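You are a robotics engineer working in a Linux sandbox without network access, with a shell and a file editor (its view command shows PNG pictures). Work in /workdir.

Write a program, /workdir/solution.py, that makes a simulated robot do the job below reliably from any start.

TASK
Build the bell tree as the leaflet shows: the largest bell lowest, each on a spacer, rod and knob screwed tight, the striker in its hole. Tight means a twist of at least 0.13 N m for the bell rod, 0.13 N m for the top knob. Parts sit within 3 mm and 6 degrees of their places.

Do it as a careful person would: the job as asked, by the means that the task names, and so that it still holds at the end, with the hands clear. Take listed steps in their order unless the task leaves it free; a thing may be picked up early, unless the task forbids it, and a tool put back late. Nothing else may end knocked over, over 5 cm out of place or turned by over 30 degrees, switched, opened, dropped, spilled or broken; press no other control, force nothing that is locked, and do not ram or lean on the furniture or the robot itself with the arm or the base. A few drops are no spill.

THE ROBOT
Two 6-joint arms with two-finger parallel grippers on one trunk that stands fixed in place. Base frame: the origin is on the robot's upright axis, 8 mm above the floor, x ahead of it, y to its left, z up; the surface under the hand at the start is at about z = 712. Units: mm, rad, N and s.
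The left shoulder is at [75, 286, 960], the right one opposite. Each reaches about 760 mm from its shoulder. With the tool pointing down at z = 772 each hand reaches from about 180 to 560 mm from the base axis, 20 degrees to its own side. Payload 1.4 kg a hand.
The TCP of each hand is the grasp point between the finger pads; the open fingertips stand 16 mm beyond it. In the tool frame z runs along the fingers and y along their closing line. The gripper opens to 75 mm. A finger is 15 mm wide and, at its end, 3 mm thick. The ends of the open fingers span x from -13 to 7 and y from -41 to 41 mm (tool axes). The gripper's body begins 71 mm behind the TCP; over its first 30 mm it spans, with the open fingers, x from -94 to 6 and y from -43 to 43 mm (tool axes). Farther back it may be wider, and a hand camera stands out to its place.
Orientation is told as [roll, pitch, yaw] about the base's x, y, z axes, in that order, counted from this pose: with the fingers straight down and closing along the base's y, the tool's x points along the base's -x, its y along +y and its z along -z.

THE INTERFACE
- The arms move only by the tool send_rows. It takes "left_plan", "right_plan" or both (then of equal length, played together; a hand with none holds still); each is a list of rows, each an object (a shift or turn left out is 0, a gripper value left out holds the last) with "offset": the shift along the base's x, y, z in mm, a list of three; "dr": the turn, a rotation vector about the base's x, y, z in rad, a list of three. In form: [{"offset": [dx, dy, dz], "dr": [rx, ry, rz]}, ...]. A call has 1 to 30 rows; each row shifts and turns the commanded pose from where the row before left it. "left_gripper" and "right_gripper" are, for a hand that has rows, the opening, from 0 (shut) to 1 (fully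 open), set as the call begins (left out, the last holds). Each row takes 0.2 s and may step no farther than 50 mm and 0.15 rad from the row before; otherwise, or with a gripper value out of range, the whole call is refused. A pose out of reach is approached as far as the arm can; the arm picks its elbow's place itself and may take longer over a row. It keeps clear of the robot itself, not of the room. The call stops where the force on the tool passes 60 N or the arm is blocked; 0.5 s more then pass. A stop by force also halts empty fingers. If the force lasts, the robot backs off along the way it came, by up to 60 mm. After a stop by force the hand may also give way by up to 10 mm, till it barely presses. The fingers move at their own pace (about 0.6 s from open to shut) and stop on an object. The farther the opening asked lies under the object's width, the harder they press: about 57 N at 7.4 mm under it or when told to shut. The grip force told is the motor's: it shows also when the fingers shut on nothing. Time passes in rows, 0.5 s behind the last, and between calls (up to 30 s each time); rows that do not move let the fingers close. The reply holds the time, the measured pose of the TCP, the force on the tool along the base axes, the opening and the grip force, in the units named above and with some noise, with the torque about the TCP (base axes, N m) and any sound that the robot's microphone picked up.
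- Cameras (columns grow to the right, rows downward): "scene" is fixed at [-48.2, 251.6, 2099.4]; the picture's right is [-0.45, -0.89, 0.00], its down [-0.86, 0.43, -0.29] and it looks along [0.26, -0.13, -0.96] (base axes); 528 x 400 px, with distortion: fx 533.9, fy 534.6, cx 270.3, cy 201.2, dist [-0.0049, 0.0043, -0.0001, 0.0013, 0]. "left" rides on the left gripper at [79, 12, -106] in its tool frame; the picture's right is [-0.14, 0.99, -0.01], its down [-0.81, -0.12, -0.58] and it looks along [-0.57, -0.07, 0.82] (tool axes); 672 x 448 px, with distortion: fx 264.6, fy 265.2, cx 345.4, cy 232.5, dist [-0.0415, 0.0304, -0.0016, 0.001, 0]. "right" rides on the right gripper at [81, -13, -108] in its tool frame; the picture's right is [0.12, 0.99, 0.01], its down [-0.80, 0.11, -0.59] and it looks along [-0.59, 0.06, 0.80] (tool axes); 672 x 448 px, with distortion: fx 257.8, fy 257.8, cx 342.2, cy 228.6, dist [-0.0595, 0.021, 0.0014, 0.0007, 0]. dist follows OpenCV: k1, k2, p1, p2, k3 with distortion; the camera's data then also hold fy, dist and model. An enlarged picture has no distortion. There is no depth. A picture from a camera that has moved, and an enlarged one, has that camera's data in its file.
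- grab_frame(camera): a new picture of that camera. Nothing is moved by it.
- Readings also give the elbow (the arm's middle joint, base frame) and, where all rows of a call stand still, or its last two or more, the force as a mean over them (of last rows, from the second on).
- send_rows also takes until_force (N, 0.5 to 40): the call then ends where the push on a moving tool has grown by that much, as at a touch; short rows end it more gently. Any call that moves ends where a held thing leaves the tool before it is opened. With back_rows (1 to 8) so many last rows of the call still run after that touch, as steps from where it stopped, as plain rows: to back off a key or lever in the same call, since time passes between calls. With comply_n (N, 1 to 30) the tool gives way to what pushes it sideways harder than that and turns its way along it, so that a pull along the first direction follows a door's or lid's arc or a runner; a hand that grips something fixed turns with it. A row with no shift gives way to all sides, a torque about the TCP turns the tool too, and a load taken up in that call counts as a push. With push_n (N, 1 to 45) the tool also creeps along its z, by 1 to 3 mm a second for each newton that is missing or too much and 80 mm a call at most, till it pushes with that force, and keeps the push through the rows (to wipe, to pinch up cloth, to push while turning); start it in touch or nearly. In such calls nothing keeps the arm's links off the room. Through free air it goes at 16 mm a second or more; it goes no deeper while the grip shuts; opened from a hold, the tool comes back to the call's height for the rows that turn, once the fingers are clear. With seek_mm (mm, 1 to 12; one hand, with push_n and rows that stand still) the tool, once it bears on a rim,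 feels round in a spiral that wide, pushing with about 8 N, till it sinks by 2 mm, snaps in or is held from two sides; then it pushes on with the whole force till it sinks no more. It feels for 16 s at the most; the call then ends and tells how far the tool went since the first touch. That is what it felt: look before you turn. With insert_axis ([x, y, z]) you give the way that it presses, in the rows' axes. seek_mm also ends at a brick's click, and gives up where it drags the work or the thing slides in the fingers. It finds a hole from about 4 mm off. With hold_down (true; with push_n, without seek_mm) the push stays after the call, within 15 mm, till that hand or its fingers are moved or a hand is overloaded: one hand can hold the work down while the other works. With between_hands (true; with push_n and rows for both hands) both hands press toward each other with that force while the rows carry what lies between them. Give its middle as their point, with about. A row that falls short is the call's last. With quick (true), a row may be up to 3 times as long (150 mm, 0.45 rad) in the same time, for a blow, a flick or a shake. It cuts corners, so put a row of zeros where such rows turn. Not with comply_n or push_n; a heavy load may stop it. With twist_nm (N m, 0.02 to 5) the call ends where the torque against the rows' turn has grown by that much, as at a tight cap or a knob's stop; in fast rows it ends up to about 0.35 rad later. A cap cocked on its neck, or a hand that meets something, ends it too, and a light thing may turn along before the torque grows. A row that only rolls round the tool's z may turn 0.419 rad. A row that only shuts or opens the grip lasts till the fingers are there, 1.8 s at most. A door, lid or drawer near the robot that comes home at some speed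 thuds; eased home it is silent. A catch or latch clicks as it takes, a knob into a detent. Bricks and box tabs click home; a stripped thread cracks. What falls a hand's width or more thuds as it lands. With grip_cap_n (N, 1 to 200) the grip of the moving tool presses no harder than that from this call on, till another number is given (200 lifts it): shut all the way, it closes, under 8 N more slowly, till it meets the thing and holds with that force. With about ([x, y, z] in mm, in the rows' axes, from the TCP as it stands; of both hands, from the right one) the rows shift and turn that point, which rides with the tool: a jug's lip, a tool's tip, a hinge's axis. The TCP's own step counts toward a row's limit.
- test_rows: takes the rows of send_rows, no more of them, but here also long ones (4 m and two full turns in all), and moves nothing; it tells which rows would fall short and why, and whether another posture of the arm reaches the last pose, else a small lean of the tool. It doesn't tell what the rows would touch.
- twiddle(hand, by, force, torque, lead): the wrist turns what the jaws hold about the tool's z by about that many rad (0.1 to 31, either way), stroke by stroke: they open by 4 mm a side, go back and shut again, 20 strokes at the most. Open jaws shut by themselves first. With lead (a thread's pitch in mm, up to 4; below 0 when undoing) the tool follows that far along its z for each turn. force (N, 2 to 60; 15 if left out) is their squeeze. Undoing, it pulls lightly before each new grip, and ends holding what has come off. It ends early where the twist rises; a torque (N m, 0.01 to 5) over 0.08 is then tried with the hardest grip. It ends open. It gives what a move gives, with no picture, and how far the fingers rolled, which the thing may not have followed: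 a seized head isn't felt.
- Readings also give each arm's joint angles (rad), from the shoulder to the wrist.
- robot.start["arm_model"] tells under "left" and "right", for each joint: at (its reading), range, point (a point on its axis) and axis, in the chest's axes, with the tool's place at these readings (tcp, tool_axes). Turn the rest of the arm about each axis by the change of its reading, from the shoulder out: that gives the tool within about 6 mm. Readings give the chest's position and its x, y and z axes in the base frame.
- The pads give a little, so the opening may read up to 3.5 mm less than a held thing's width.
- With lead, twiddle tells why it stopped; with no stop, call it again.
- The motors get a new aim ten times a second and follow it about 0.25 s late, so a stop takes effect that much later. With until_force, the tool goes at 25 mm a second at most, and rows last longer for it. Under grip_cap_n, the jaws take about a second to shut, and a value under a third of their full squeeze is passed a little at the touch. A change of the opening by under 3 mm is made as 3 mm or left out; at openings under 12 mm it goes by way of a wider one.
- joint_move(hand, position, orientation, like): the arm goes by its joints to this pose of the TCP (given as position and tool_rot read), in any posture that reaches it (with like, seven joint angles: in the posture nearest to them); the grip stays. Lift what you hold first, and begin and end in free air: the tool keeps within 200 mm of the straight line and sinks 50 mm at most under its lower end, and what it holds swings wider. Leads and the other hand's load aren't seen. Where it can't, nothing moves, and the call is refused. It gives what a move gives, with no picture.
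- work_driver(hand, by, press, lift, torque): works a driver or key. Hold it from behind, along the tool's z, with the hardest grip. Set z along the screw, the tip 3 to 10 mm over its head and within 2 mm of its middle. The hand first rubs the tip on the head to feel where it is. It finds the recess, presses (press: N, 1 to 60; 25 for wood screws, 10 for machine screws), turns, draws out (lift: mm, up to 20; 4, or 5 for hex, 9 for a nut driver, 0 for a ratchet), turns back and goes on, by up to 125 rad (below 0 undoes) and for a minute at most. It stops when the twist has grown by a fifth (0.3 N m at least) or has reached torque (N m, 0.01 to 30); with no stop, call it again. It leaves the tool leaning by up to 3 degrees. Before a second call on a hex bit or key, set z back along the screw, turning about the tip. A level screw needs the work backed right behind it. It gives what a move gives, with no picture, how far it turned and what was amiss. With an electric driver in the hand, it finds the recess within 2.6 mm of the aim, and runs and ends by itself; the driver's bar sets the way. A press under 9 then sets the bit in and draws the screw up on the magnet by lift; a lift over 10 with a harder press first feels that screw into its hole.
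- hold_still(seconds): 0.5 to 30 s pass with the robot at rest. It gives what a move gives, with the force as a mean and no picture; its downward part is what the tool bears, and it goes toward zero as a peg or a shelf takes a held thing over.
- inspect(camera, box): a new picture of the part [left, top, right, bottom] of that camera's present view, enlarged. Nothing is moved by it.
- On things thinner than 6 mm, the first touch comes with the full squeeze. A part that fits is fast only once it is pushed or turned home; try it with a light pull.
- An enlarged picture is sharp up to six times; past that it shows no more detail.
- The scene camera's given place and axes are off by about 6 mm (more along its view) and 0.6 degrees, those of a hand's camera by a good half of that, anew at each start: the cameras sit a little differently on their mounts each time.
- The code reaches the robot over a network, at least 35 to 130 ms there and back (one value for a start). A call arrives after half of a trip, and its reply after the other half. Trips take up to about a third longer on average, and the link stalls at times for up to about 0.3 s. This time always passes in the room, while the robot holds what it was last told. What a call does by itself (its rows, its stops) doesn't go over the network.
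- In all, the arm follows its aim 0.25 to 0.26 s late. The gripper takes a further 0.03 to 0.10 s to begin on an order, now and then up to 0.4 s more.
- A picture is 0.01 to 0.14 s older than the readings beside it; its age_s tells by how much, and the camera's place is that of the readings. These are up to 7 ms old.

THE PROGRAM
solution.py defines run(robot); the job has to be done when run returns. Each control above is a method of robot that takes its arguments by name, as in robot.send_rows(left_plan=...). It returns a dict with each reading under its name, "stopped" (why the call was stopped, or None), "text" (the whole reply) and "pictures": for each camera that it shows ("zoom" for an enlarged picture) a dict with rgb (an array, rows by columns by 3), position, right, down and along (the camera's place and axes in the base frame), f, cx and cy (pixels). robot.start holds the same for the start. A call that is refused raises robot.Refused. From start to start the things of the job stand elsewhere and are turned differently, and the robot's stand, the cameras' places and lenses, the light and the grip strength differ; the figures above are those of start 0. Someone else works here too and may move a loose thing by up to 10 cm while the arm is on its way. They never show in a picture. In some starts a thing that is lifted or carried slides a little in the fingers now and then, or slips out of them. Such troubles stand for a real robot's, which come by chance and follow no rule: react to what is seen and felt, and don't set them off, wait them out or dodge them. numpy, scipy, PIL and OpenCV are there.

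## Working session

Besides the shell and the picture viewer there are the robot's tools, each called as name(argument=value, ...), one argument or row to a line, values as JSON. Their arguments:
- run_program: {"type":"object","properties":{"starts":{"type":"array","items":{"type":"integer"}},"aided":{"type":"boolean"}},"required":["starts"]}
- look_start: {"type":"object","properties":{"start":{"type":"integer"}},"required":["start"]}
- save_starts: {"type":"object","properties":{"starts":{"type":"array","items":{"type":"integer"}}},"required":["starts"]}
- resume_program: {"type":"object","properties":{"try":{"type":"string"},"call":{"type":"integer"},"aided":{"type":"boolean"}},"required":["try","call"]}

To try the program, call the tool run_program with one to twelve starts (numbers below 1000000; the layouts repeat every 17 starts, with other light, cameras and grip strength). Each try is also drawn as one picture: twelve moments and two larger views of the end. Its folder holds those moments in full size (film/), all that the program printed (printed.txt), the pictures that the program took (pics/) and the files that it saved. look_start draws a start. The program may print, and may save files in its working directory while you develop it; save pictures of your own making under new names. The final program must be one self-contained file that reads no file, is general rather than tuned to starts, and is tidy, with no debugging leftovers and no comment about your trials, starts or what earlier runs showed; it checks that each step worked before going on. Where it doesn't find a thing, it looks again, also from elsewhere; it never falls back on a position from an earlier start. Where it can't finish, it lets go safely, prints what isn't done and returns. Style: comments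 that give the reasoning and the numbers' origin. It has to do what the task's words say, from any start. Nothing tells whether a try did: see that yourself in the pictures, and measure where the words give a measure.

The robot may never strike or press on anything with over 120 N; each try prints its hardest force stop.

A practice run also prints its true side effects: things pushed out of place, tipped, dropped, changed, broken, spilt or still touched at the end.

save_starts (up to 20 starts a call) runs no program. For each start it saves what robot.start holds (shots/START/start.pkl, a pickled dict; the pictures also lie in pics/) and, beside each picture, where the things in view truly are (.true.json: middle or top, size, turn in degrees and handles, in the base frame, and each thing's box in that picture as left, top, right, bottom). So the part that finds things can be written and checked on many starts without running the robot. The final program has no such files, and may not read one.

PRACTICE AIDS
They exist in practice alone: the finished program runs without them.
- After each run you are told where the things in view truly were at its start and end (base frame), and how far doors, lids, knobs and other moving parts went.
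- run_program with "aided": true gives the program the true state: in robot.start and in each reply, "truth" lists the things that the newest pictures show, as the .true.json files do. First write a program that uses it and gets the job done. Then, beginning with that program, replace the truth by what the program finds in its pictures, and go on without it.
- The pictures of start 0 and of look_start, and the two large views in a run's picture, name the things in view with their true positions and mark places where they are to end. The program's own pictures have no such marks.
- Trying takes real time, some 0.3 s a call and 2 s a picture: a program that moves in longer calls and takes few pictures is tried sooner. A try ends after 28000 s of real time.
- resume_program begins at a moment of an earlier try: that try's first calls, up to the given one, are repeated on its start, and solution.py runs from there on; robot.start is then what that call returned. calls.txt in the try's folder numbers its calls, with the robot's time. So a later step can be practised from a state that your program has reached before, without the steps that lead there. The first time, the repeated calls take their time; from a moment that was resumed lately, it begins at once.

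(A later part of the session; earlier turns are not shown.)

```bash
cd /workdir && cat src/i_build.py
```

```text
# ---------------------------------------------------------- building the tree

PITCH = 1.25            # of both threads (M8)
TIGHT = 0.22            # N m as read: the 0.13 asked for, and twice the scatter of the reading on top
BELL_MOUTH = 14.5       # a bell's bore begins this high above its rim; there it rests on its spacer
ROD_FOOT = 22.0         # the height of the rod's foot, on which the first spacer rests
HOLE_DEPTH = 20.0
NUT_START = 1.8         # a nut that is on its thread sinks 3.5 mm before any turn; half of that tells that it is on
FINGER_DEPTH = 66.0     # from the pads to the gripper's body
UPRIGHT = np.radians(1.3)   # leaning less than this, the striker's middle is within 3 mm of its hole's axis
SWING = np.linspace(-1.3, 1.3, 53)      # angles through which a hand may swing round a thread


class Builder(Handling):
    """The steps of the leaflet. Each may be called again after a trouble, and goes on from how things are then."""

    ready = second_try = False

    def get_ready(self):
        """Survey the table, and choose for each hand a place to rest from which it has the whole tree in view."""
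        self.first_survey()
        points = self.stud.foot + np.outer([0, 230], UP)
        for arm in self.arms:
            self.park(self.use(arm))
            posts = (self.side_view(arm, points, ARM_FOOT[arm.other.hand], (1.0, 1.4), (far - 60, far))
                     for far in range(560, 380, -20))
            arm.rest = next((post for post in posts if post is not None), arm.rest)
        self.ready = True

    def mounted(self, thing):
        self.tree.append(thing)
        self.room.things = [other for other in self.room.things if not other.same_as(thing)] + [thing]

    def distrust(self, lost):
        lost.match, self.tree = 0.0, [thing for thing in self.tree if thing is not lost]

    def is_there(self, thing, views):
        return bool(views) and self.fit(thing, views, 6, 0.03).match > FAIR_MATCH

    def confirm(self, thing, arm):
        """Check that a picture shows a part at its place; if the first doesn't, it is looked at from elsewhere."""
        if not (self.is_there(thing, [arm.zoom(thing.at(10), 35)]) or self.is_there(thing, self.side_views(thing))):
            raise Lost(thing, "is not seen at its place")

    def found_in_place(self, thing):
        """A part that slipped out of the fingers over its place may have got there by itself."""
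        return self.second_try and self.holding() is None and self.is_there(thing, self.side_views(thing))

    def side_views(self, thing):
        return self.close_ups([(thing.at(10), 20)], slopes=(0.9, 1.35))[0]

    # Screwing. The wrist cannot point straight down out here, so the tilted hand swings round the thread's axis.

    def free_swing(self, arm, tool, centre, opening, gap):
        """The angles between which a hand is free to swing from this pose round an upright through `centre`."""
        joints, room = arm.reachable(np.array([turned(tool, a * UP, centre) for a in SWING]))
        blocked = (room < 0.1) | (arm.elbow_room(joints, opening, self.tree + [self.stud]) < gap)
        return (SWING[blocked & (SWING < 0.01)].max(initial=SWING[0]) + 0.05,
                SWING[blocked & (SWING > -0.01)].min(initial=SWING[-1]) - 0.05)

    def stroke(self, arm, tool, centre, start, end, opening, **options):
        """Set the fingers, then swing. Gives the twist that is read against a clockwise turn."""
        angles = np.r_[[start] * 3, np.linspace(start, end, int(abs(end - start) / 0.138) + 2)[1:], end]
        arm.send(arm.aims_for(arm.model.read_joints(np.array([turned(tool, a * UP, centre) for a in angles]))), opening, **options)
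        return (arm.moment + np.cross(arm.tool[:3, 3] - centre, arm.force) / 1000)[2]

    def run_down(self, arm, tool, centre, opening, travel, twist, grip):
        """Screw a nut down by so many mm, stroke by stroke, or till the twist is reached, which is told. The thread
        hardly locks, so the fingers always open before the hand turns back; they end open."""
        low, high = self.free_swing(arm, tool, centre, opening, 1.5)
        if high - low < 0.25:
            raise OutOfReach("the hand has no room to turn")
        arm.load, arm.trim, start, friction = None, np.zeros(6), 0.0, 0.0
        while travel > 0:
            # If the twist is still missing near the end, the pads are slipping: the last strokes grip harder.
            felt = self.stroke(arm, tool, centre, start, low, 0, grip_cap_n=grip if travel > 1 else HARDEST_GRIP)
            advance = self.scale * PITCH * (start - low) / (2 * np.pi)
            tool, travel, start = shifted(tool, -advance * UP), travel - advance, high
            if felt - friction > twist:
                # The reading includes the joints' friction; the stroke's end with open fingers tells that alone.
                self.stroke(arm, tool, centre, low, low + 0.25, opening)
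                friction = self.stroke(arm, tool, centre, low + 0.25, low, opening)
                if felt - friction > twist:
                    return True
            self.stroke(arm, tool, centre, low, high, opening)
        return False

    def screw_on(self, shape, target, seat, best_tilt, spare, twist, grip):
        """Set a nut on its thread and screw it down to its seat and so much more, or till the twist is reached."""
        nut = Thing(shape, seat, UP, self.scale)
        if self.found_in_place(nut):
            self.mounted(nut)
            return False
        arm = self.fetch(shape, target, seat, best_tilt)
        self.insert(arm, target, 0, NUT_START)
        centre, opening = apply(arm.tool, arm.load.foot), arm.load.width() + 13
        travel = (target.top - seat)[2] - 2 * NUT_START + spare
        try:
            return self.run_down(arm, self.hold_at(arm, centre - UP, 0), centre, opening, travel, twist, grip)
        finally:
            self.mounted(nut)
            self.leave_nut(arm, opening)

    def leave_nut(self, arm, opening):
        """Rise, and where the rod is still between the fingers, draw back from it."""
        self.let_go(arm, APPROACH, opening)
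        arm.line(shifted(arm.tool, self.step_back(arm.tool)))

    def step_back(self, tool):
        return -40 * unit(tool[:3, 2] * [1, 1, 0]) * (tool[2, 3] < self.tree[0].top[2])

    def tighten(self, nut, level, tilts):
        """Take hold of a nut that is on its thread, at this height on it, and screw it tight."""
        opening, choices = 2 * nut.radius + 12, []
        for arm, tilt, aside in itertools.product(self.arms, np.radians(tilts), (0, -0.4, 0.4, -0.8, 0.8)):
            rotation = tool_rotation(np.arctan2(*(nut.foot - ARM_FOOT[arm.hand])[1::-1]) + aside, tilt)
            tool = pose(rotation, nut.at(level) - rotation @ PAD)
            low, high = self.free_swing(arm, tool, nut.foot, opening, 4.5)
            choices.append((min(-low, 0.6) + min(high, 0.3) - 0.2 * abs(aside), arm, tool))
        room, arm, tool = max(choices, key=lambda choice: choice[0])
        if room < 0.1:
            raise Trouble(f"no hand has room to tighten the {nut.shape.name}")
        above = shifted(tool, APPROACH * UP)
        self.use(arm).travel(shifted(above, self.step_back(above)), opening)
        seen = self.fit(nut, [arm.zoom([nut.foot, nut.at(30)], 20)], 9, 0.004)
        if seen.match < FAIR_MATCH:
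            self.confirm(nut, arm.other)
            raise Trouble(f"the {arm.hand} camera does not show the {nut.shape.name}")
        try:
            tool = shifted(tool, seen.foot - nut.foot)
            arm.line(shifted(tool, 30 * UP))
            arm.line(tool, 8)
            arm.settle(tool, 1.2, 1.5, PAD)
            if not self.run_down(arm, tool, seen.foot, opening, max((seen.foot - nut.foot)[2], 0) + 3, TIGHT, GRIP):
                raise Trouble(f"the {nut.shape.name} does not come tight")
        finally:
            self.leave_nut(arm, opening)

    # The steps.

    def mount_rod(self):
        if not self.tree:
            self.screw_on(ROD, self.stud, self.stud.foot, SIDE_ON + 0.05, 0.5, 0.12, HARDEST_GRIP)
        # The pads slip on the thin shaft at about the twist asked for, so the foot is gripped for the last bit.
        self.tighten(self.tree[0], 20, (60, 65))

    def thread_on(self, shape):
        rod, below = self.tree[0], self.tree[-1]
        mouth = self.scale * BELL_MOUTH * (shape in BELLS)
        ring = Thing(shape, (rod.at(self.scale * ROD_FOOT) if below is rod else below.top) - mouth * UP, UP, self.scale)
        if not self.found_in_place(ring):
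            deepest = max(ring.foot, rod.top - 100 * UP, key=lambda point: point[2])
            # The more the hand is tilted, the farther the rod's tip can pass between the fingers.
            arm = self.fetch(shape, rod, deepest, np.interp((rod.top - ring.foot)[2], (80, 130), (0.5, 0.85)))
            top = self.insert(arm, rod, mouth, 5)
            tilt = min(angle(arm.load.axis, -UP), SIDE_ON)
            way_down = FINGER_DEPTH / np.cos(tilt) - 8 + (PAD - arm.load.foot) @ arm.load.axis
            with contextlib.suppress(OutOfReach):
                arm.line(self.hold_at(arm, top - min(way_down, (rod.top - deepest)[2]) * UP, 0), 10)
            self.let_go(arm, top[2] + 30 - apply(arm.tool, PAD)[2])
            self.confirm(ring, arm.other)
        self.mounted(ring)

    def mount_knob(self):
        fresh = self.tree[-1].shape is not KNOB
        if not (fresh and self.screw_on(KNOB, self.tree[0], self.tree[-1].top, 0.55, 3.5, TIGHT, GRIP)):
            self.tighten(self.tree[-1], 12, (25, 35, 45, 55))
        self.confirm(self.tree[-1], max(self.arms, key=lambda arm: norm(arm.tool[:3, 3] - self.tree[-1].foot)))

    def watch_hole(self, arm):
        """Bring the other hand's camera to where the tree doesn't hide the striker's hole."""
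        post = self.side_view(arm.other, self.hole.top + np.outer([0, 55], UP), arm.outlook().place, (0.7, 1.2), (280, 420))
        if post is not None:
            arm.other.travel(post)

    def stand_up(self, arm, striker):
        """The hole lets the striker lean by up to 7 degrees, so it is stood on its flat end. Held lightly, it turns
        between the pads while the hand is shifted till both cameras see it upright."""
        arm.load, tool = None, arm.tool
        arm.set_opening(0, grip_cap_n=LIGHT_GRIP)
        rotation = turn_onto(tool[:3, 1], tool[:3, 1] * [1, 1, 0]) @ tool[:3, :3]
        for _ in range(5):
            views = [camera.zoom([striker.at(20), striker.at(95)], 14) for camera in (arm, arm.other)]
            if not self.locate(striker, views, 10, 0.06, 70) or angle(striker.axis, UP) < UPRIGHT / 2:
                break
            grip = apply(arm.tool, PAD)
            tool = pose(rotation, grip + (UP - striker.axis) * (grip - striker.foot)[2] - rotation @ PAD)
            arm.line(tool, 2)
            arm.settle(tool, 0.6, 3, PAD)
        # It gets a jolt as the pads come off; fingers that are only just open catch it till it has calmed down.
        for spare in (2, 12):
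            arm.set_opening(striker.width() + spare)
        self.let_go(arm, 70, striker.width() + 16)

    def seat_striker(self):
        striker = Thing(STRIKER, self.hole.top - self.scale * HOLE_DEPTH * UP, UP, self.scale)
        if not (self.second_try and self.holding() is None and self.find_slender(striker)):
            for loose in self.loose_things(STRIKER):
                self.find_slender(loose)
            arm = self.fetch(STRIKER, self.hole, striker.foot, 0.5)
            self.watch_hole(arm)
            top = self.insert(arm, self.hole, 0, 4, 0.4, (0.35, 0.6))
            self.bring(arm, top - (HOLE_DEPTH - 7) * UP, 0, 0.8)
            arm.line(self.hold_at(arm, top - (self.scale * HOLE_DEPTH + 2.5) * UP, 0), 3)
            self.stand_up(arm, striker)
        self.mounted(striker)

    def finish_striker(self):
        if self.tree[-1].shape is not STRIKER:
            self.seat_striker()
        striker = self.tree[-1]
        for _ in range(5):
            if not self.find_slender(striker) or norm(striker.at(self.scale * HOLE_DEPTH) - self.hole.top) > 5:
                raise Lost(striker, "is not seen in its hole")
            if angle(striker.axis, UP) < UPRIGHT:
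                return
            grasp = self.plan_grasp(striker)
            if grasp:
                self.watch_hole(self.grip(striker, grasp, LIGHT_GRIP))
                self.stand_up(grasp.arm, striker)
        raise Trouble("the striker leans in its hole")

    def steps(self):
        rings = [(f"the {name}", functools.partial(self.thread_on, shape))
                 for bell in BELLS for name, shape in ((f"{bell.name}'s spacer", SPACER), (bell.name, bell))]
        return [("finding the parts", self.get_ready), ("the rod", self.mount_rod), *rings, ("the knob", self.mount_knob),
                ("the striker", self.finish_striker)]

    def empty_hands(self):
        """Put down what a hand holds, and take both hands out of the way."""
        for arm in self.arms:
            if arm.clearance(arm.joints)[0] < 5:
                with contextlib.suppress(OutOfReach):
                    arm.line(shifted(arm.tool, APPROACH * UP), 10)
            if arm.load is not None:
                self.put_down(arm, *self.better_place(arm))
        for arm in sorted(self.arms, key=lambda arm: arm.side * arm.tool[1, 3]):
            self.park(arm)

    def attempt(self, step, tries=6):
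        """After a trouble the hands are emptied, the table is looked over afresh, and the step is tried again."""
        for count in range(1, tries + 1):
            try:
                self.second_try = count > 1
                if self.second_try:
                    self.empty_hands()
                    if self.ready:
                        self.survey_again()
                return step()
            except Trouble as trouble:
                if count == tries:
                    raise
                print(f"Trying again: {trouble}.")
                if isinstance(trouble, Lost):
                    self.distrust(trouble.thing)


def run(robot):
    builder = Builder(robot)
    steps = builder.steps()
    try:
        builder.raise_hands()
        while steps:
            builder.attempt(steps[0][1])
            del steps[0]
        print("The bell tree is built: rod and knob are tight, and the striker stands in its hole.")
    except (Trouble, robot.Refused) as trouble:
        print(f"Giving up: {trouble}. Not done: {', '.join(name for name, _ in steps)}.")
    try:
        builder.empty_hands()
    except (Trouble, robot.Refused) as trouble:
        print(f"The hands could not be cleared: {trouble}.")
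```

```bash
cd /workdir && cat src/h_hands.py
```

```text
# ------------------------------------------------------ gripping and carrying

PAD = np.array([0.0, 0.0, 8.0])     # the middle of the pads' flat ends, which is put on a part's axis
FINGERTIP_CORNERS = box_corners((FINGER_FRONT, FINGER_SECTIONS[0][1]), [0], [FINGER_SECTIONS[0][0]])
YAWS = np.radians(np.arange(-180, 180, 7.5))
TILTS = np.radians(np.arange(-60, 81, 5))
BACK_TILT = np.radians(-22)         # tilted back much farther, the fingers' backs meet a level ground
SIDE_ON = np.radians(62)            # tilted this far, a rod through the pads passes by the gripper's body
APPROACH = 50.0
HOVER = 13.0                        # at this height a held thing and its target are still apart in the pictures
GRIP = 30.0                         # N; with it the pads slip on a nut at about 0.4 N m, which spares the thread
LIGHT_GRIP, HARDEST_GRIP = 1.0, 200.0
USELESS = -9.0                      # the merit of a grasp or posture that will not do

Grasp = collections.namedtuple("Grasp", "merit arm way rotation opening", defaults=[None] * 4)


class Lost(Trouble):
    """A thing is not where or what it was taken to be."""

    def __init__(self, thing, finding):
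        super().__init__(f"the {thing.shape.name} {finding}")
        self.thing = thing


def grasp_pose(thing, rotation):
    """Tool poses, turned like this, with the pads on a thing's sides and the fingertips just off the ground."""
    side_on = angle(rotation[..., 2], -thing.axis) > SIDE_ON
    level = {ROD: np.where(side_on, 75, thing.height - 35), STRIKER: 100 * thing.scale}.get(thing.shape, 10)
    tool = pose(rotation, thing.foot + np.multiply.outer(level, thing.axis) - rotation @ PAD)
    # Only the lower 9 mm of a bell are upright, so there the fingers have to go right down.
    # A standing spacer is taken high, so that its foot shows under the fingers.
    spare = max(1.5, thing.width(UP) / 2 - 5.5) if thing.lying else {SPACER: 6.0, KNOB: 4.0}.get(thing.shape, 1.5)
    low = (apply(tool, FINGERTIP_CORNERS) @ thing.upward).min(-1) - thing.lowest(thing.upward)
    return shifted(tool, np.multiply.outer(np.maximum(spare - low, 0), thing.upward))


def lifted(tool, by):
    """Raise a hand as steeply as it can without moving along its closing line."""
    return shifted(tool, by * unit(UP - tool[..., :3, 1] * tool[..., 2:3, 1]))


def slant_of(load):
    """The tilt of a hand that holds this load upright."""
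    return np.arctan2(-load.axis[0], -load.axis[2])


def carry_pose(load, goal, rotation):
    """Tool poses, turned as nearly as can be like this, that bring a held thing to its goal."""
    now = rotation @ load.axis
    rotation = turn(unit(np.cross(now, goal.axis)) * angle(now, goal.axis)[..., None]) @ rotation
    return pose(rotation, goal.foot - rotation @ load.foot)


def ease(joints, room):
    """How good a posture is: up to 1 for room in the joints, less with the wrist far from straight."""
    return np.where(room > 0.06, np.minimum(room / 0.2, 1) - 0.15 * np.abs(joints[..., 4:]).sum(-1), -np.inf)


class Handling(Workshop):
    """Takes parts and brings them somewhere."""

    def plan_carry(self, arm, load, goals):
        """The best tool rotation with which to take a held thing through these goals, and its merit."""
        rotations = turn(YAWS[:, None] * goals[0].axis) @ turn_onto(load.axis, goals[0].axis)
        joints, room = arm.reachable(np.array([carry_pose(load, goal, rotations) for goal in goals]))
        merit = ease(joints, room).min(0)
        for k in np.argsort(-merit)[:np.count_nonzero(merit > USELESS)]:
            if arm.elbow_room(joints[:, k], load.width() + 10, self.tree[:1] + [self.stud]).min() > 3:
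                return rotations[k], merit[k]
        return None, -np.inf

    def plan_grasp(self, thing, goals=(), best_tilt=0.4):
        """The grasp that serves best both to take a thing and to bring it to its goals, if there is any."""
        best = Grasp(USELESS)
        turned_round = Thing(thing.shape, thing.top, -thing.axis, thing.scale)
        ways = [thing, turned_round] if thing.shape is SPACER and thing.lying else [thing]
        # From all sides a standing thing lies alike in the fingers; a lying one is taken by its sides or its ends.
        sides = np.arctan2(*thing.axis[1::-1]) + np.pi / 2 * np.arange(4)[:, None] if thing.lying else [YAWS]
        for (far, arm), way, yaws, tilt in itertools.product(enumerate(self.arms_by_nearness(thing.foot)), ways, sides, TILTS):
            tools = grasp_pose(way, turn_onto(UP, way.upward) @ tool_rotation(yaws, tilt))
            load = way.carried(inverse(tools[0]))
            slant = slant_of(load) if goals else tilt
            # The hand's camera has to see the held thing's foot, and what is under it.
            if load.width() > FULL_OPENING - 12 or (goals and (abs(load.axis[1]) > 0.7 or not 0.1 < slant < 1.8)):
                continue
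            joints, room = arm.reachable(np.array([lifted(tools, up) for up in (4, 25, APPROACH)]))
            merit = ease(joints, room).min(0) - 0.6 * far - 1.5 * abs(slant - best_tilt)
            if goals and merit.max() + 4 > best.merit:
                merit += self.plan_carry(arm, load, goals)[1]
            for spare, price in ((12, 0), (7, 0.8)):
                some = np.nonzero(merit + 3 - price > best.merit)[0]
                if len(some):
                    opening = load.width() + spare
                    gap = arm.elbow_room(joints[:, some].reshape(-1, 6), opening, [thing]).reshape(3, -1).min(0)
                    total = np.where(gap > 1, merit[some] - price + 0.6 * np.minimum(gap, 5), USELESS)
                    if total.max() > best.merit:
                        best = Grasp(total.max(), arm, way, tools[some[total.argmax()], :3, :3], opening)
        return best if best.arm else None

    def look_at(self, arm, thing):
        """Correct a thing's pose by one enlarged picture, from where the hand is."""
        pivot = np.clip((apply(arm.tool, PAD) - thing.foot) @ thing.axis, 10, thing.height - 9)
        view = arm.zoom([thing.at(max(pivot - 80, 0)), thing.at(pivot + 10)], thing.radius + 8)
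        lean = 0.1 if thing.lying else {ROD: 0.004, SPACER: 0.004}.get(thing.shape, 0.02)
        return self.locate(thing, [view], 9, lean, pivot)

    def grip(self, thing, grasp, force=GRIP):
        """Close the fingers on a thing, looking at it again at each stage of the way down."""
        _, arm, way, rotation, opening = grasp
        thing.foot, thing.axis, width = way.foot, way.axis, way.width(rotation[:, 1])
        heights = [3 * APPROACH] * (thing.shape is ROD and not thing.lying) + [APPROACH, 0]
        for height in heights:
            tool = lifted(grasp_pose(thing, rotation), height)
            if height == heights[0]:
                self.use(arm).travel(tool, opening)
            else:
                arm.line(lifted(tool, 24))
                arm.settle(lifted(tool, 24), (opening - width) / 4, 8, PAD)
                arm.line(tool, 6)
            if not self.look_at(arm, thing):
                arm.line(lifted(tool, heights[0] - height))
                raise Lost(thing, "is no longer where it was")
        arm.settle(grasp_pose(thing, rotation), 2, 1.2 if thing.shape in BELLS or thing.lying else 2.2, PAD)
        arm.send([arm.aim] * (4 if force > 8 else 10), 0, grip_cap_n=force)     # a light grip closes slowly
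        closed = arm.opening
        if not -3.5 < closed - width < 1.5:
            self.let_go(arm, heights[0], opening)
            raise Lost(thing, f"is {width:.1f} mm wide, but the fingers closed to {closed:.1f} mm")
        return arm

    def pick(self, thing, grasp):
        arm = self.grip(thing, grasp)
        self.room.things.remove(thing)
        load = thing.carried(inverse(arm.tool))
        centred = [1, abs(load.axis[1]) > 0.7, 1]       # the pads centre what they take by its sides
        arm.load = Thing(load.shape, load.foot * centred, load.axis * centred, load.scale)
        arm.line(lifted(arm.tool, APPROACH), 10)
        arm.trim = joint_angles(arm.hand, arm.aim) - arm.joints
        return arm

    def let_go(self, arm, rise, opening=None):
        """Stop pressing, open the fingers a little and draw them up off the thing."""
        arm.load, arm.trim = None, np.zeros(6)
        arm.send(arm.aims_for(np.array([arm.joints] * 3)), opening or arm.opening + 13)
        arm.line(shifted(arm.tool, rise * UP), 12)

    def free_places(self, arm, load):
        """Poses on the mat, well off all else, in which a hand can put this load down, each with the tool's rotation."""
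        mat = self.room.mat
        for _ in range(1500):
            spot = apply(mat.frame, [*arm.random.uniform(-1, 1, 2) * (mat.half - 40), 0])
            standing = load.shape in BELLS or (load.shape is not STRIKER and arm.random.random() < 0.3)
            axis = UP if standing else unit([*arm.random.normal(size=2), 0])
            place = Thing(load.shape, spot - load.height / 2 * axis, axis, load.scale)
            place.foot += (mat.top - place.lowest(UP)) * UP
            along = np.linspace(place.foot, place.top, 2 + 8 * load.slender) * [1, 1, 0] + (mat.top + 10) * UP
            if mat.beyond(along).max() < -25 and self.room.distance(along, [mat, self.room.table]).min() > load.radius + 35:
                rotation, _ = self.plan_carry(arm, load, [place.carried(pose(place=up * UP)) for up in (APPROACH, 4)])
                if rotation is not None and abs(rotation[2, 1]) < 0.2:
                    yield place, rotation

    def put_down(self, arm, place, rotation):
        tool = carry_pose(arm.load, place, rotation)
        self.use(arm).travel(shifted(tool, APPROACH * UP))
        arm.line(shifted(tool, 8 * UP), 10)
        arm.settle(shifted(tool, 8 * UP), 2, 2.5, PAD)
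        arm.line(shifted(tool, -3 * UP), 3)
        self.room.things.append(place)
        self.let_go(arm, APPROACH + max(0, (place.top - tool[:3, 3])[2]))

    def better_place(self, arm, goals=(), best_tilt=0.4):
        """Of some free places, the one from which a thing is best taken on to its goals."""
        def merit(choice):
            grasp = self.plan_grasp(choice[0], goals, best_tilt)
            return grasp.merit if grasp else USELESS

        if arm.load.shape in BELLS:     # one that was taken leaning is set down leaning, and tips flat by itself
            arm.load = arm.load.carried(turned(pose(), [0, max(BACK_TILT - slant_of(arm.load), 0), 0], arm.load.middle))
        choices = list(itertools.islice(self.free_places(arm, arm.load), 40 if goals else 5))
        if not choices:
            raise Trouble(f"there is no free place for the {arm.load.shape.name}")
        return max(choices, key=merit)

    def side_view(self, arm, points, other_eye, slopes, distances):
        """A pose from which a hand's camera sees these points from its own side, across the other one's view."""
        def across(toward):
            level = unit(toward * [1, 1, 0])
            return (np.abs(level @ unit((other_eye - points[0]) * [1, 1, 0])) < 0.6) & (arm.side * level[..., 1] > 0.3)

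        return arm.viewpoint(points, slopes, distances, across)

    def sight_load(self, arm, view, mouth):
        """The held thing as a picture shows it. It may have slid or turned in the fingers, which is noted."""
        expected = arm.load.carried(arm.tool)
        for reach, lean, enough in ((8, 0.04, GOOD_MATCH if view.hand == arm.hand else FAIR_MATCH), (16, 0.2, GOOD_MATCH)):
            held = self.fit(expected, [view], reach, lean, mouth)
            if held.match > enough:
                grip = apply(arm.tool, PAD)
                # The other camera tells its direction well, but its place only as well as the two arms agree.
                now = held if view.hand == arm.hand else expected.carried(turned(pose(), np.cross(expected.axis, held.axis), grip))
                arm.load = now.carried(inverse(arm.tool))
                return held
        return None

    def sight_gap(self, arm, camera, target, mouth):
        """The way from a target's top to the held thing's mouth as one camera sees it, with its covariance."""
        # The rod's bright tip hardly shows against the wall; a part that sits close under it serves as a mark too.
        marks = [target] + [part for part in self.tree[1:][-1:] if norm(part.top - target.top) < 45]
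        view = camera.zoom([marks[-1].top - 15 * UP, apply(arm.tool, arm.load.at(22))], max(arm.load.radius, 12) + 6)
        held = self.sight_load(arm, view, mouth)
        if held is None:
            return None
        for mark in marks:
            seen = self.fit(mark, [view], 8, 0.004, mark.height, [held])
            if seen.match > FAIR_MATCH:
                depth = 0.015 * (seen.top - view.place)     # told by size alone, so to a percent or two
                return (held.at(mouth) - seen.top + mark.top - target.top,
                        held.doubt + seen.doubt + np.outer(depth, depth) + 0.15 ** 2 * np.eye(3))
        return None

    def hold_at(self, arm, point, mouth):
        """The tool pose, turned as now, that holds the load upright with its mouth at a point."""
        return carry_pose(arm.load, arm.load.upright(point - mouth * UP), arm.tool[:3, :3])

    def bring(self, arm, point, mouth, within):
        tool = self.hold_at(arm, point, mouth)
        arm.line(tool, 7)
        arm.settle(tool, within, 2.5, arm.load.at(mouth))

    def align(self, arm, target, mouth, within):
        """Bring the held thing's mouth (a height on its axis) over a target's top, and give that top's place as
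        this arm reckons. Each camera shows both at once, so what is left of the arms' errors drops out."""
        top, doubt = target.top, 4.0 ** 2 * np.eye(3)
        for _ in range(5):
            self.bring(arm, top + (mouth + HOVER) * UP, mouth, within)
            gaps = [gap for gap in [self.sight_gap(arm, camera, target, mouth) for camera in (arm.other, arm)] if gap]
            held = arm.load.carried(arm.tool)
            gaps.append((held.at(mouth) - top, doubt + 0.8 ** 2 * np.eye(3)))       # a move adds the joints' play
            doubt = inverse(sum(inverse(own) for _, own in gaps))
            gap = doubt @ sum(inverse(own) @ gap for gap, own in gaps)
            top = held.at(mouth) - gap
            if len(gaps) > 1 and norm(gap[:2]) < 2.5 * within and angle(held.axis, UP) < 0.03:
                break
        if np.trace(doubt[:2, :2]) > 4.0 ** 2:
            raise Trouble(f"neither camera shows the {arm.load.shape.name} over the {target.shape.name}")
        return top

    def insert(self, arm, target, mouth, depth, within=0.7, sways=(0.5, 1.2, 2.0)):
        """Lower the held thing onto or into a target, till its mouth is this deep; gives the target's top."""
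        for _ in range(4):
            top = self.align(arm, target, mouth, within)
            self.bring(arm, top + 4.5 * UP, mouth, within)
            arm.line(self.hold_at(arm, top - (2 * depth + 2.5) * UP, mouth), 3)
            # If it rests on the rim: press lightly, and push it round in growing circles till it slips in.
            for sway in (*sways, None):
                if apply(arm.tool, arm.load.at(mouth))[2] < top[2] - depth:
                    return top
                if sway:
                    self.wiggle(arm, self.hold_at(arm, top - 2 * UP, mouth), arm.load.at(mouth), sway)
            arm.line(self.hold_at(arm, top + (mouth + HOVER + 6) * UP, mouth), 6)
        raise Trouble(f"the {arm.load.shape.name} does not go onto the {target.shape.name}")

    def wiggle(self, arm, tool, point, sway):
        share = np.r_[np.linspace(0.4, 1, 14), 0, 0]
        around = 0.9 * np.arange(len(share))
        forces = np.column_stack([sway * share * np.cos(around), sway * share * np.sin(around), np.full(len(share), -1.5)])
        joints = arm.model.read_joints(tool)
        arm.send(arm.aims_for(joints + arm.lead(joints, point, forces)))

    def holding(self):
        return next((arm for arm in self.arms if arm.load is not None), None)

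    def take_one(self, goals, best_tilt):
        """Of like things the one nearest to the robot goes first, since that clears the way to the others.
        One that lies awkwardly is first put where it can be taken better."""
        shape = goals[0].shape
        for _ in range(4):
            things = sorted(self.loose_things(shape), key=lambda thing: (thing.lying, thing.foot[0]))
            for wanted, thing in itertools.product((goals, ()), things):
                grasp = self.plan_grasp(thing, wanted, best_tilt if wanted else 0.2)
                if grasp and wanted:
                    return self.pick(thing, grasp)
                if grasp:
                    arm = self.pick(thing, grasp)
                    self.put_down(arm, *self.better_place(arm, goals, best_tilt))
                    break
            else:
                break
        raise Trouble(f"no hand can get at the {shape.name}" if things else f"no {shape.name} has been found")

    def fetch(self, shape, target, last, best_tilt):
        """Take a loose thing and hold it upright over a target, in a posture that also brings its foot to `last`."""
        goals = [Thing(shape, foot, UP, self.scale) for foot in (target.top + 40 * UP, last + 4 * UP)]
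        arm = self.holding() or self.take_one(goals, best_tilt)
        rotation, _ = self.plan_carry(arm, arm.load, goals)
        if rotation is None:
            raise Trouble(f"the {shape.name} cannot be brought to its place as it lies in the fingers")
        self.use(arm).travel(carry_pose(arm.load, goals[0], rotation))
        return arm
```

```bash
cd /workdir && cat src/g_find.py
```

```text
# ---------------------------------------------------------- finding the parts

# Poses of the left hand (x, y, z, then yaw, tilt and roll in degrees; mirrored for the right one) from which the
# whole table is seen, and in which every joint takes angles far enough apart to tell its error from the others'.
SURVEY_POSES = [(290, 480, 1010, -60, -10, 5), (300, 400, 1010, -40, -10, 20), (340, 330, 1010, -50, -5, 5),
                (240, 220, 1060, -70, 25, 10), (250, 160, 1010, -70, -5, 20), (450, -20, 1010, -20, 35, 20),
                (300, -50, 1010, -10, 35, -25), (400, -80, 1060, 40, -10, -25), (240, 20, 1010, 60, -10, -20),
                (350, 190, 1010, 60, -10, -15), (320, 210, 1060, 80, 0, -15), (450, 210, 1010, 10, 40, -20),
                (290, 270, 1010, 40, -5, -10), (280, 330, 1060, 40, 10, -10), (300, 360, 1010, 80, 0, -10),
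                (290, 450, 1010, 10, 15, -15), (400, 380, 1010, -15, 5, -5)]
BASE_HALF, BASE_HEIGHT = np.array([50.0, 85.0]), 24.0
BATTENS = BASE_HALF + 11        # the base is wedged between four low battens


def calibrate_on_parts(models, leeway, things, close_ups, on_mat):
    """Second stage, from the close-ups: each part is at one place, and those that stand on the mat are upright
    and on one level. This levels the whole picture of the table. Gives the parts' scale and the mat's height."""
    scale = np.median([thing.scale for thing in things if thing.shape in BELLS])
    rows = []
    for k, (thing, views) in enumerate(zip(things, close_ups)):
        sized = Thing(thing.shape, thing.foot, thing.axis, scale)
        for view in views:
            seen = refine(search([sized], [view], sized.foot, 5, 0)[0], [view], sized, (20, 20, 0.2, 1e-4), pivot=10)
            if seen.match > GOOD_MATCH and thing.shape in (SPACER, *BELLS):
                seen = seen.carried(inverse(view.frame))
                rows.append((k, HANDS.index(view.hand), view.joints, view.play, seen.middle, seen.axis, seen.height))
    index, side, joints, play, middles, axes, heights = map(np.array, zip(*rows))
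    before, level = np.r_[models["left"].errors, models["right"].errors], np.array(on_mat)[index]

    def errors(state):
        return (before + leeway @ state[:len(before)]).reshape(2, -1)

    def misses(state):
        frames = np.zeros((len(index), 4, 4))
        for k, (hand, own) in enumerate(zip(HANDS, errors(state))):
            frames[side == k] = models[hand].true_pose(joints[side == k], play[side == k], own) @ models[hand].mount(own)
        reach = (frames[:, :3, :3] @ middles[..., None])[..., 0] * (1 + state[-2] / 100)
        off = frames[:, :3, 3] + reach - state[len(before):-2].reshape(-1, 3)[index]
        off -= 0.6 * unit(reach) * np.sum(off * unit(reach), 1, keepdims=True)      # the depth is known less well
        lean = (frames[:, :3, :3] @ axes[..., None])[level, :2, 0]
        feet = state[len(before) + 2:-2:3][index] - heights / 2
        return np.r_[state[:len(before)] / 4, off.ravel() / 0.5, lean.ravel() / 0.01, (feet[level] - state[-1]) / 0.5]

    first = np.r_[0 * before, np.ravel([thing.middle for thing in things]), 0, TABLE_HEIGHT + MAT_THICKNESS]
    state = least_squares(misses, least_squares(misses, first, max_nfev=4).x, loss="cauchy", f_scale=2, max_nfev=12).x
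    for hand, own in zip(HANDS, errors(state)):
        models[hand].errors = own
    return scale * (1 + state[-2] / 100), state[-1]


def explains(thing, spot):
    """Whether a lump lies on a thing's axis, seen from above."""
    return norm((np.linspace(thing.at(10), thing.at(thing.height - 10), 20) - spot[0])[:, :2]).min() < 9


class Workshop:
    """Both arms, and what they know of the table."""

    def __init__(self, robot):
        self.room = Room()
        self.arms = [Arm(robot, hand, self.room) for hand in HANDS]
        self.arms[0].other, self.arms[1].other = self.arms[::-1]
        self.models = {arm.hand: arm.model for arm in self.arms}
        self.scale, self.overviews = 0.96, 0
        self.stud = self.hole = None
        self.tree = []      # the parts mounted so far, the rod first

    def park(self, arm):
        if norm((arm.joints - arm.model.read_joints(arm.rest)) * JOINT_LEVER) > 25:
            arm.travel(arm.rest)

    def use(self, arm):
        self.park(arm.other)
        return arm

    def arms_by_nearness(self, point):
        return sorted(self.arms, key=lambda arm: norm(point - ARM_FOOT[arm.hand]))

    def find_fingertips(self, arm):
        """Measure where the camera sits against the fingertips; a wide and a narrow opening give the depth."""
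        for yaw, tilt in ((0.6, 0.4), (0.9, 0.6), (0.2, 0.7), (0.4, 0.2)):
            arm.travel(pose(tool_rotation(yaw * arm.side, tilt), (310, 360 * arm.side, 1040)))
            sightings = []
            for opening in (FULL_OPENING, 19):
                arm.set_opening(opening)
                for side in (-1, 1):
                    tip = finger_end(side, arm.opening)
                    sightings.append((tip, find_finger_end(arm.zoom(apply(arm.tool, tip), 5), side)))
            if all(sight is not None for _, sight in sightings) and arm.model.fit_mount(sightings) < 0.6:
                return
            arm.model.mount_shift = np.zeros(3)
        raise Trouble(f"the {arm.hand} camera does not show its fingertips clearly")

    def overview(self):
        """Pictures of the whole table from both hands, with their masks of mat and things. Each later overview
        is taken from somewhat other places."""
        views, masks, stray = [], [], 20 * (self.overviews > 0)
        self.overviews += 1
        for arm in self.arms:
            self.use(arm).set_opening(2)       # shut fingers hide the least
            own = []
            for x, y, z, yaw, tilt, roll in SURVEY_POSES:
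                tool = pose(tool_rotation(*np.radians([arm.side * yaw, tilt, arm.side * roll])), (x, arm.side * y, z))
                tool = shifted(tool, stray * arm.random.uniform([-1, -1, 0], 1))
                joints, room = arm.reachable(tool)
                if room > 0 and arm.clearance(joints)[0] > FREE_WAY:
                    arm.travel(tool)
                    own.append(arm.picture())
            views += own
            masks += colour_masks(own)
        return views, *zip(*masks)

    def place_furniture(self, views, mat_masks, thing_masks, points, heights):
        room = self.room
        room.mat = mat_slab(views, mat_masks, heights)
        room.beam, room.leaflet = beam_slab(views), leaflet_slab(points, room.mat)
        # The table begins some 60 mm before the mat; walls stand 220 mm or more beyond its ends.
        room.table = Slab(room.mat.frame @ pose(place=(150, 0, -MAT_THICKNESS)), room.mat.half + [205, 200])
        room.walls = [Slab(room.mat.frame @ pose(place=(0, side * (room.mat.half[1] + 390), 1000)), (900, 200), 1500)
                      for side in (-1, 1)]
        room.battens = Slab(pose(room.mat.frame[:3, :3], base_middle(views, thing_masks, room.mat)), self.scale * BATTENS)

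    def raise_hands(self):
        for arm in self.arms:
            x, y, z = arm.tool[:3, 3]
            arm.line(pose(tool_rotation(0, 0.3), (min(x, 350), y, max(z, 1010))), step=30)

    def first_survey(self):
        """Calibrate the arms, and find the furniture and the parts."""
        room = self.room
        room.know_nothing()
        for arm in sorted(self.arms, key=lambda arm: -arm.side * arm.tool[1, 3]):
            self.find_fingertips(arm)
        views, *masks = self.overview()
        points, leeway = calibrate(self.models, views)
        self.place_furniture(views, *masks, points, TABLE_HEIGHT + np.arange(-15, 50, 5))
        spots = lumps(views, masks[1], room)
        self.mark_unknown(spots)
        close_ups = self.close_ups(spots)
        things = [identify(*spot, seen, self.scale, 0.03) for spot, seen in zip(spots, close_ups)]
        sure = [k for k, thing in enumerate(things) if thing is not None]
        on_mat = [things[k].axis[2] > 0.996 and room.mat.beyond(things[k].foot) < -5 for k in sure]
        if sum(on_mat) < 4 or not any(things[k].shape in BELLS for k in sure):
            raise Trouble("too few parts are recognised on the mat")
        before = np.array([view.frame for view in views])
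        self.scale, height = calibrate_on_parts(self.models, leeway, [things[k] for k in sure],
                                                [close_ups[k] for k in sure], on_mat)
        for view in itertools.chain(views, *close_ups):
            self.models[view.hand].correct(view)
        change = np.mean([view.frame for view in views] @ inverse(before), axis=0)
        self.place_furniture(views, *masks, apply(change, points), [height])
        self.take_stock([(apply(change, middle), radius) for middle, radius in spots], close_ups)
        spots = lumps(views, masks[1], room)
        self.mark_unknown(spots)
        self.find_base()
        self.look_again(spots)
        for _ in range(2):
            if self.missing():
                self.survey_again()

    def survey_again(self):
        """Look the table over for things that have moved."""
        views, _, masks = self.overview()
        self.look_again(lumps(views, masks, self.room))

    def look_again(self, spots):
        """Take new close-ups of the lumps that no known thing explains, and of the loose things that are in doubt.
        These stay obstacles till the close-ups have shown that they are gone."""
        room = self.room
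        doubtful = [thing for thing in self.loose_things() if thing.shape is not HOLDER and (
            thing.match < (GOOD_MATCH if thing.slender else SURE_MATCH) or not any(explains(thing, spot) for spot in spots))]
        doubtful = [thing for thing in doubtful if not (thing.slender and self.find_slender(thing))]
        sure = [thing for thing in room.things if thing not in doubtful]
        spots = [spot for spot in spots if not any(explains(thing, spot) for thing in sure)]
        places = spots + [(thing.at(10), thing.radius) for thing in doubtful if not any(explains(thing, spot) for spot in spots)]
        self.mark_unknown(spots)
        close_ups = self.close_ups(places)
        room.things = sure
        self.take_stock(places, close_ups)
        self.mark_unknown(spots)

    def loose_things(self, shape=None):
        return [thing for thing in self.room.things if thing not in self.tree + [self.stud] and shape in (None, thing.shape)]

    def find_slender(self, thing):
        return self.locate(thing, self.close_ups([(thing.at(70), 55)], slopes=(0.7, 1.2))[0], 10, 0.08, 70)

    def missing(self):
        parts = collections.Counter([ROD, KNOB, STRIKER, *BELLS, *[SPACER] * len(BELLS)])
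        return parts - collections.Counter(thing.shape for thing in self.room.things)

    def mark_unknown(self, spots):
        """A lump that is no known thing is an obstacle. While the rod or the striker is missing, any small one may
        be its foot, and so be 200 mm tall."""
        tall = any(shape in self.missing() for shape in (ROD, STRIKER))
        self.room.unknown = [Slab(pose(place=middle + 205 * UP), (20, 20), 300) if tall and radius < 19
                             else Slab(pose(place=middle + 10 * UP), (radius, radius)) for middle, radius in spots
                             if all(thing.distance(middle) > radius for thing in self.room.things)]

    def take_stock(self, spots, close_ups):
        """Name the lumps."""
        room = self.room
        for (middle, radius), views in zip(spots, close_ups):
            thing = identify(middle, radius, views, self.scale, 1e-4, self.hiders(middle))
            if thing is not None and all(norm(thing.middle - other.middle) > 10 for other in room.things):
                room.things.append(thing)
                if thing.shape is HOLDER:
                    room.things.append(Thing(STRIKER, [*thing.foot[:2], room.mat.top], UP, self.scale))
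                    room.things[-1].match = thing.match

    def find_base(self):
        """The stud sits 10 mm left of the base's middle, the striker's hole 65 mm right of it."""
        room = self.room
        top = np.r_[room.battens.frame[:2, 3], room.mat.top + self.scale * BASE_HEIGHT]
        room.base = Slab(pose(room.mat.frame[:3, :3], top), self.scale * BASE_HALF + 2)
        self.stud, self.hole = (Thing(shape, apply(room.base.frame, self.scale * np.array(place)), UP, self.scale)
                                for shape, place in ((STUD, (0, 10, 0)), (HOLE, (0, -65, -1))))
        for thing in (self.stud, self.hole):
            if not any(self.locate(thing, self.close_ups([(thing.middle, 10)])[0], 14, 0.002, 0) for _ in range(3)):
                raise Trouble(f"the {thing.shape.name} is not to be seen on the base")
        room.things.append(self.stud)

    def hiders(self, middle, thing=None):
        """What may hide the edges of a thing at this spot. The mat and the base are taken a little low."""
        found = [Slab(shifted(slab.frame, -3 * UP), slab.half) for slab in (self.room.mat, self.room.base)
                 if slab and (slab.beyond(middle) > 0 or middle[2] > slab.top + 25)]
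        if thing is not None:
            found += [other for other in self.room.things if not other.same_as(thing) and other.distance(middle) < 120]
            found += [arm for arm in self.arms if norm(middle - arm.tool[:3, 3]) < 120]
        return found

    def fit(self, thing, views, reach, lean, pivot=10, more=()):
        return best_fit(thing, views, reach, lean, pivot, self.hiders(thing.at(pivot), thing) + list(more))

    def locate(self, thing, views, reach, lean, pivot=10):
        """Correct a known thing's pose from pictures; tells whether it is there."""
        found = self.fit(thing, views, reach, lean, pivot) if views else None
        if found is None or found.match < GOOD_MATCH:
            return False
        thing.foot, thing.axis, thing.match = found.foot, found.axis, found.match
        return True

    def close_ups(self, spots, count=2, slopes=(0.1, 0.7), arm=None):
        """For each spot (middle and radius), enlarged pictures from different sides."""
        views = [[] for _ in spots]
        nearest = [arm or self.arms_by_nearness(middle)[0] for middle, _ in spots]

        def new_side(k, toward):
            return np.all([angle(toward, view.place - spots[k][0]) > 0.5 for view in views[k]], axis=0)

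        for k in sorted(range(len(spots)), key=lambda k: spots[k][0][1]):
            arm = self.use(nearest[k])
            for _ in range(count - len(views[k])):
                tool = arm.viewpoint(spots[k][0], slopes, (200, 340), functools.partial(new_side, k))
                if tool is None:
                    tool = arm.viewpoint(spots[k][0], (0, 1.2), (160, 450), functools.partial(new_side, k))
                if tool is None:
                    break
                try:
                    arm.travel(tool)
                except OutOfReach:
                    continue
                for j, (middle, radius) in enumerate(spots):
                    toward = arm.outlook().place - middle
                    if j == k or (nearest[j] is arm and len(views[j]) < count and norm(toward) < 380 and new_side(j, toward)
                                  and slopes[0] < angle(toward, UP) < slopes[1] and arm.sees(middle, radius + 8)):
                        views[j].append(arm.zoom(middle, radius + 15))
        return views
```

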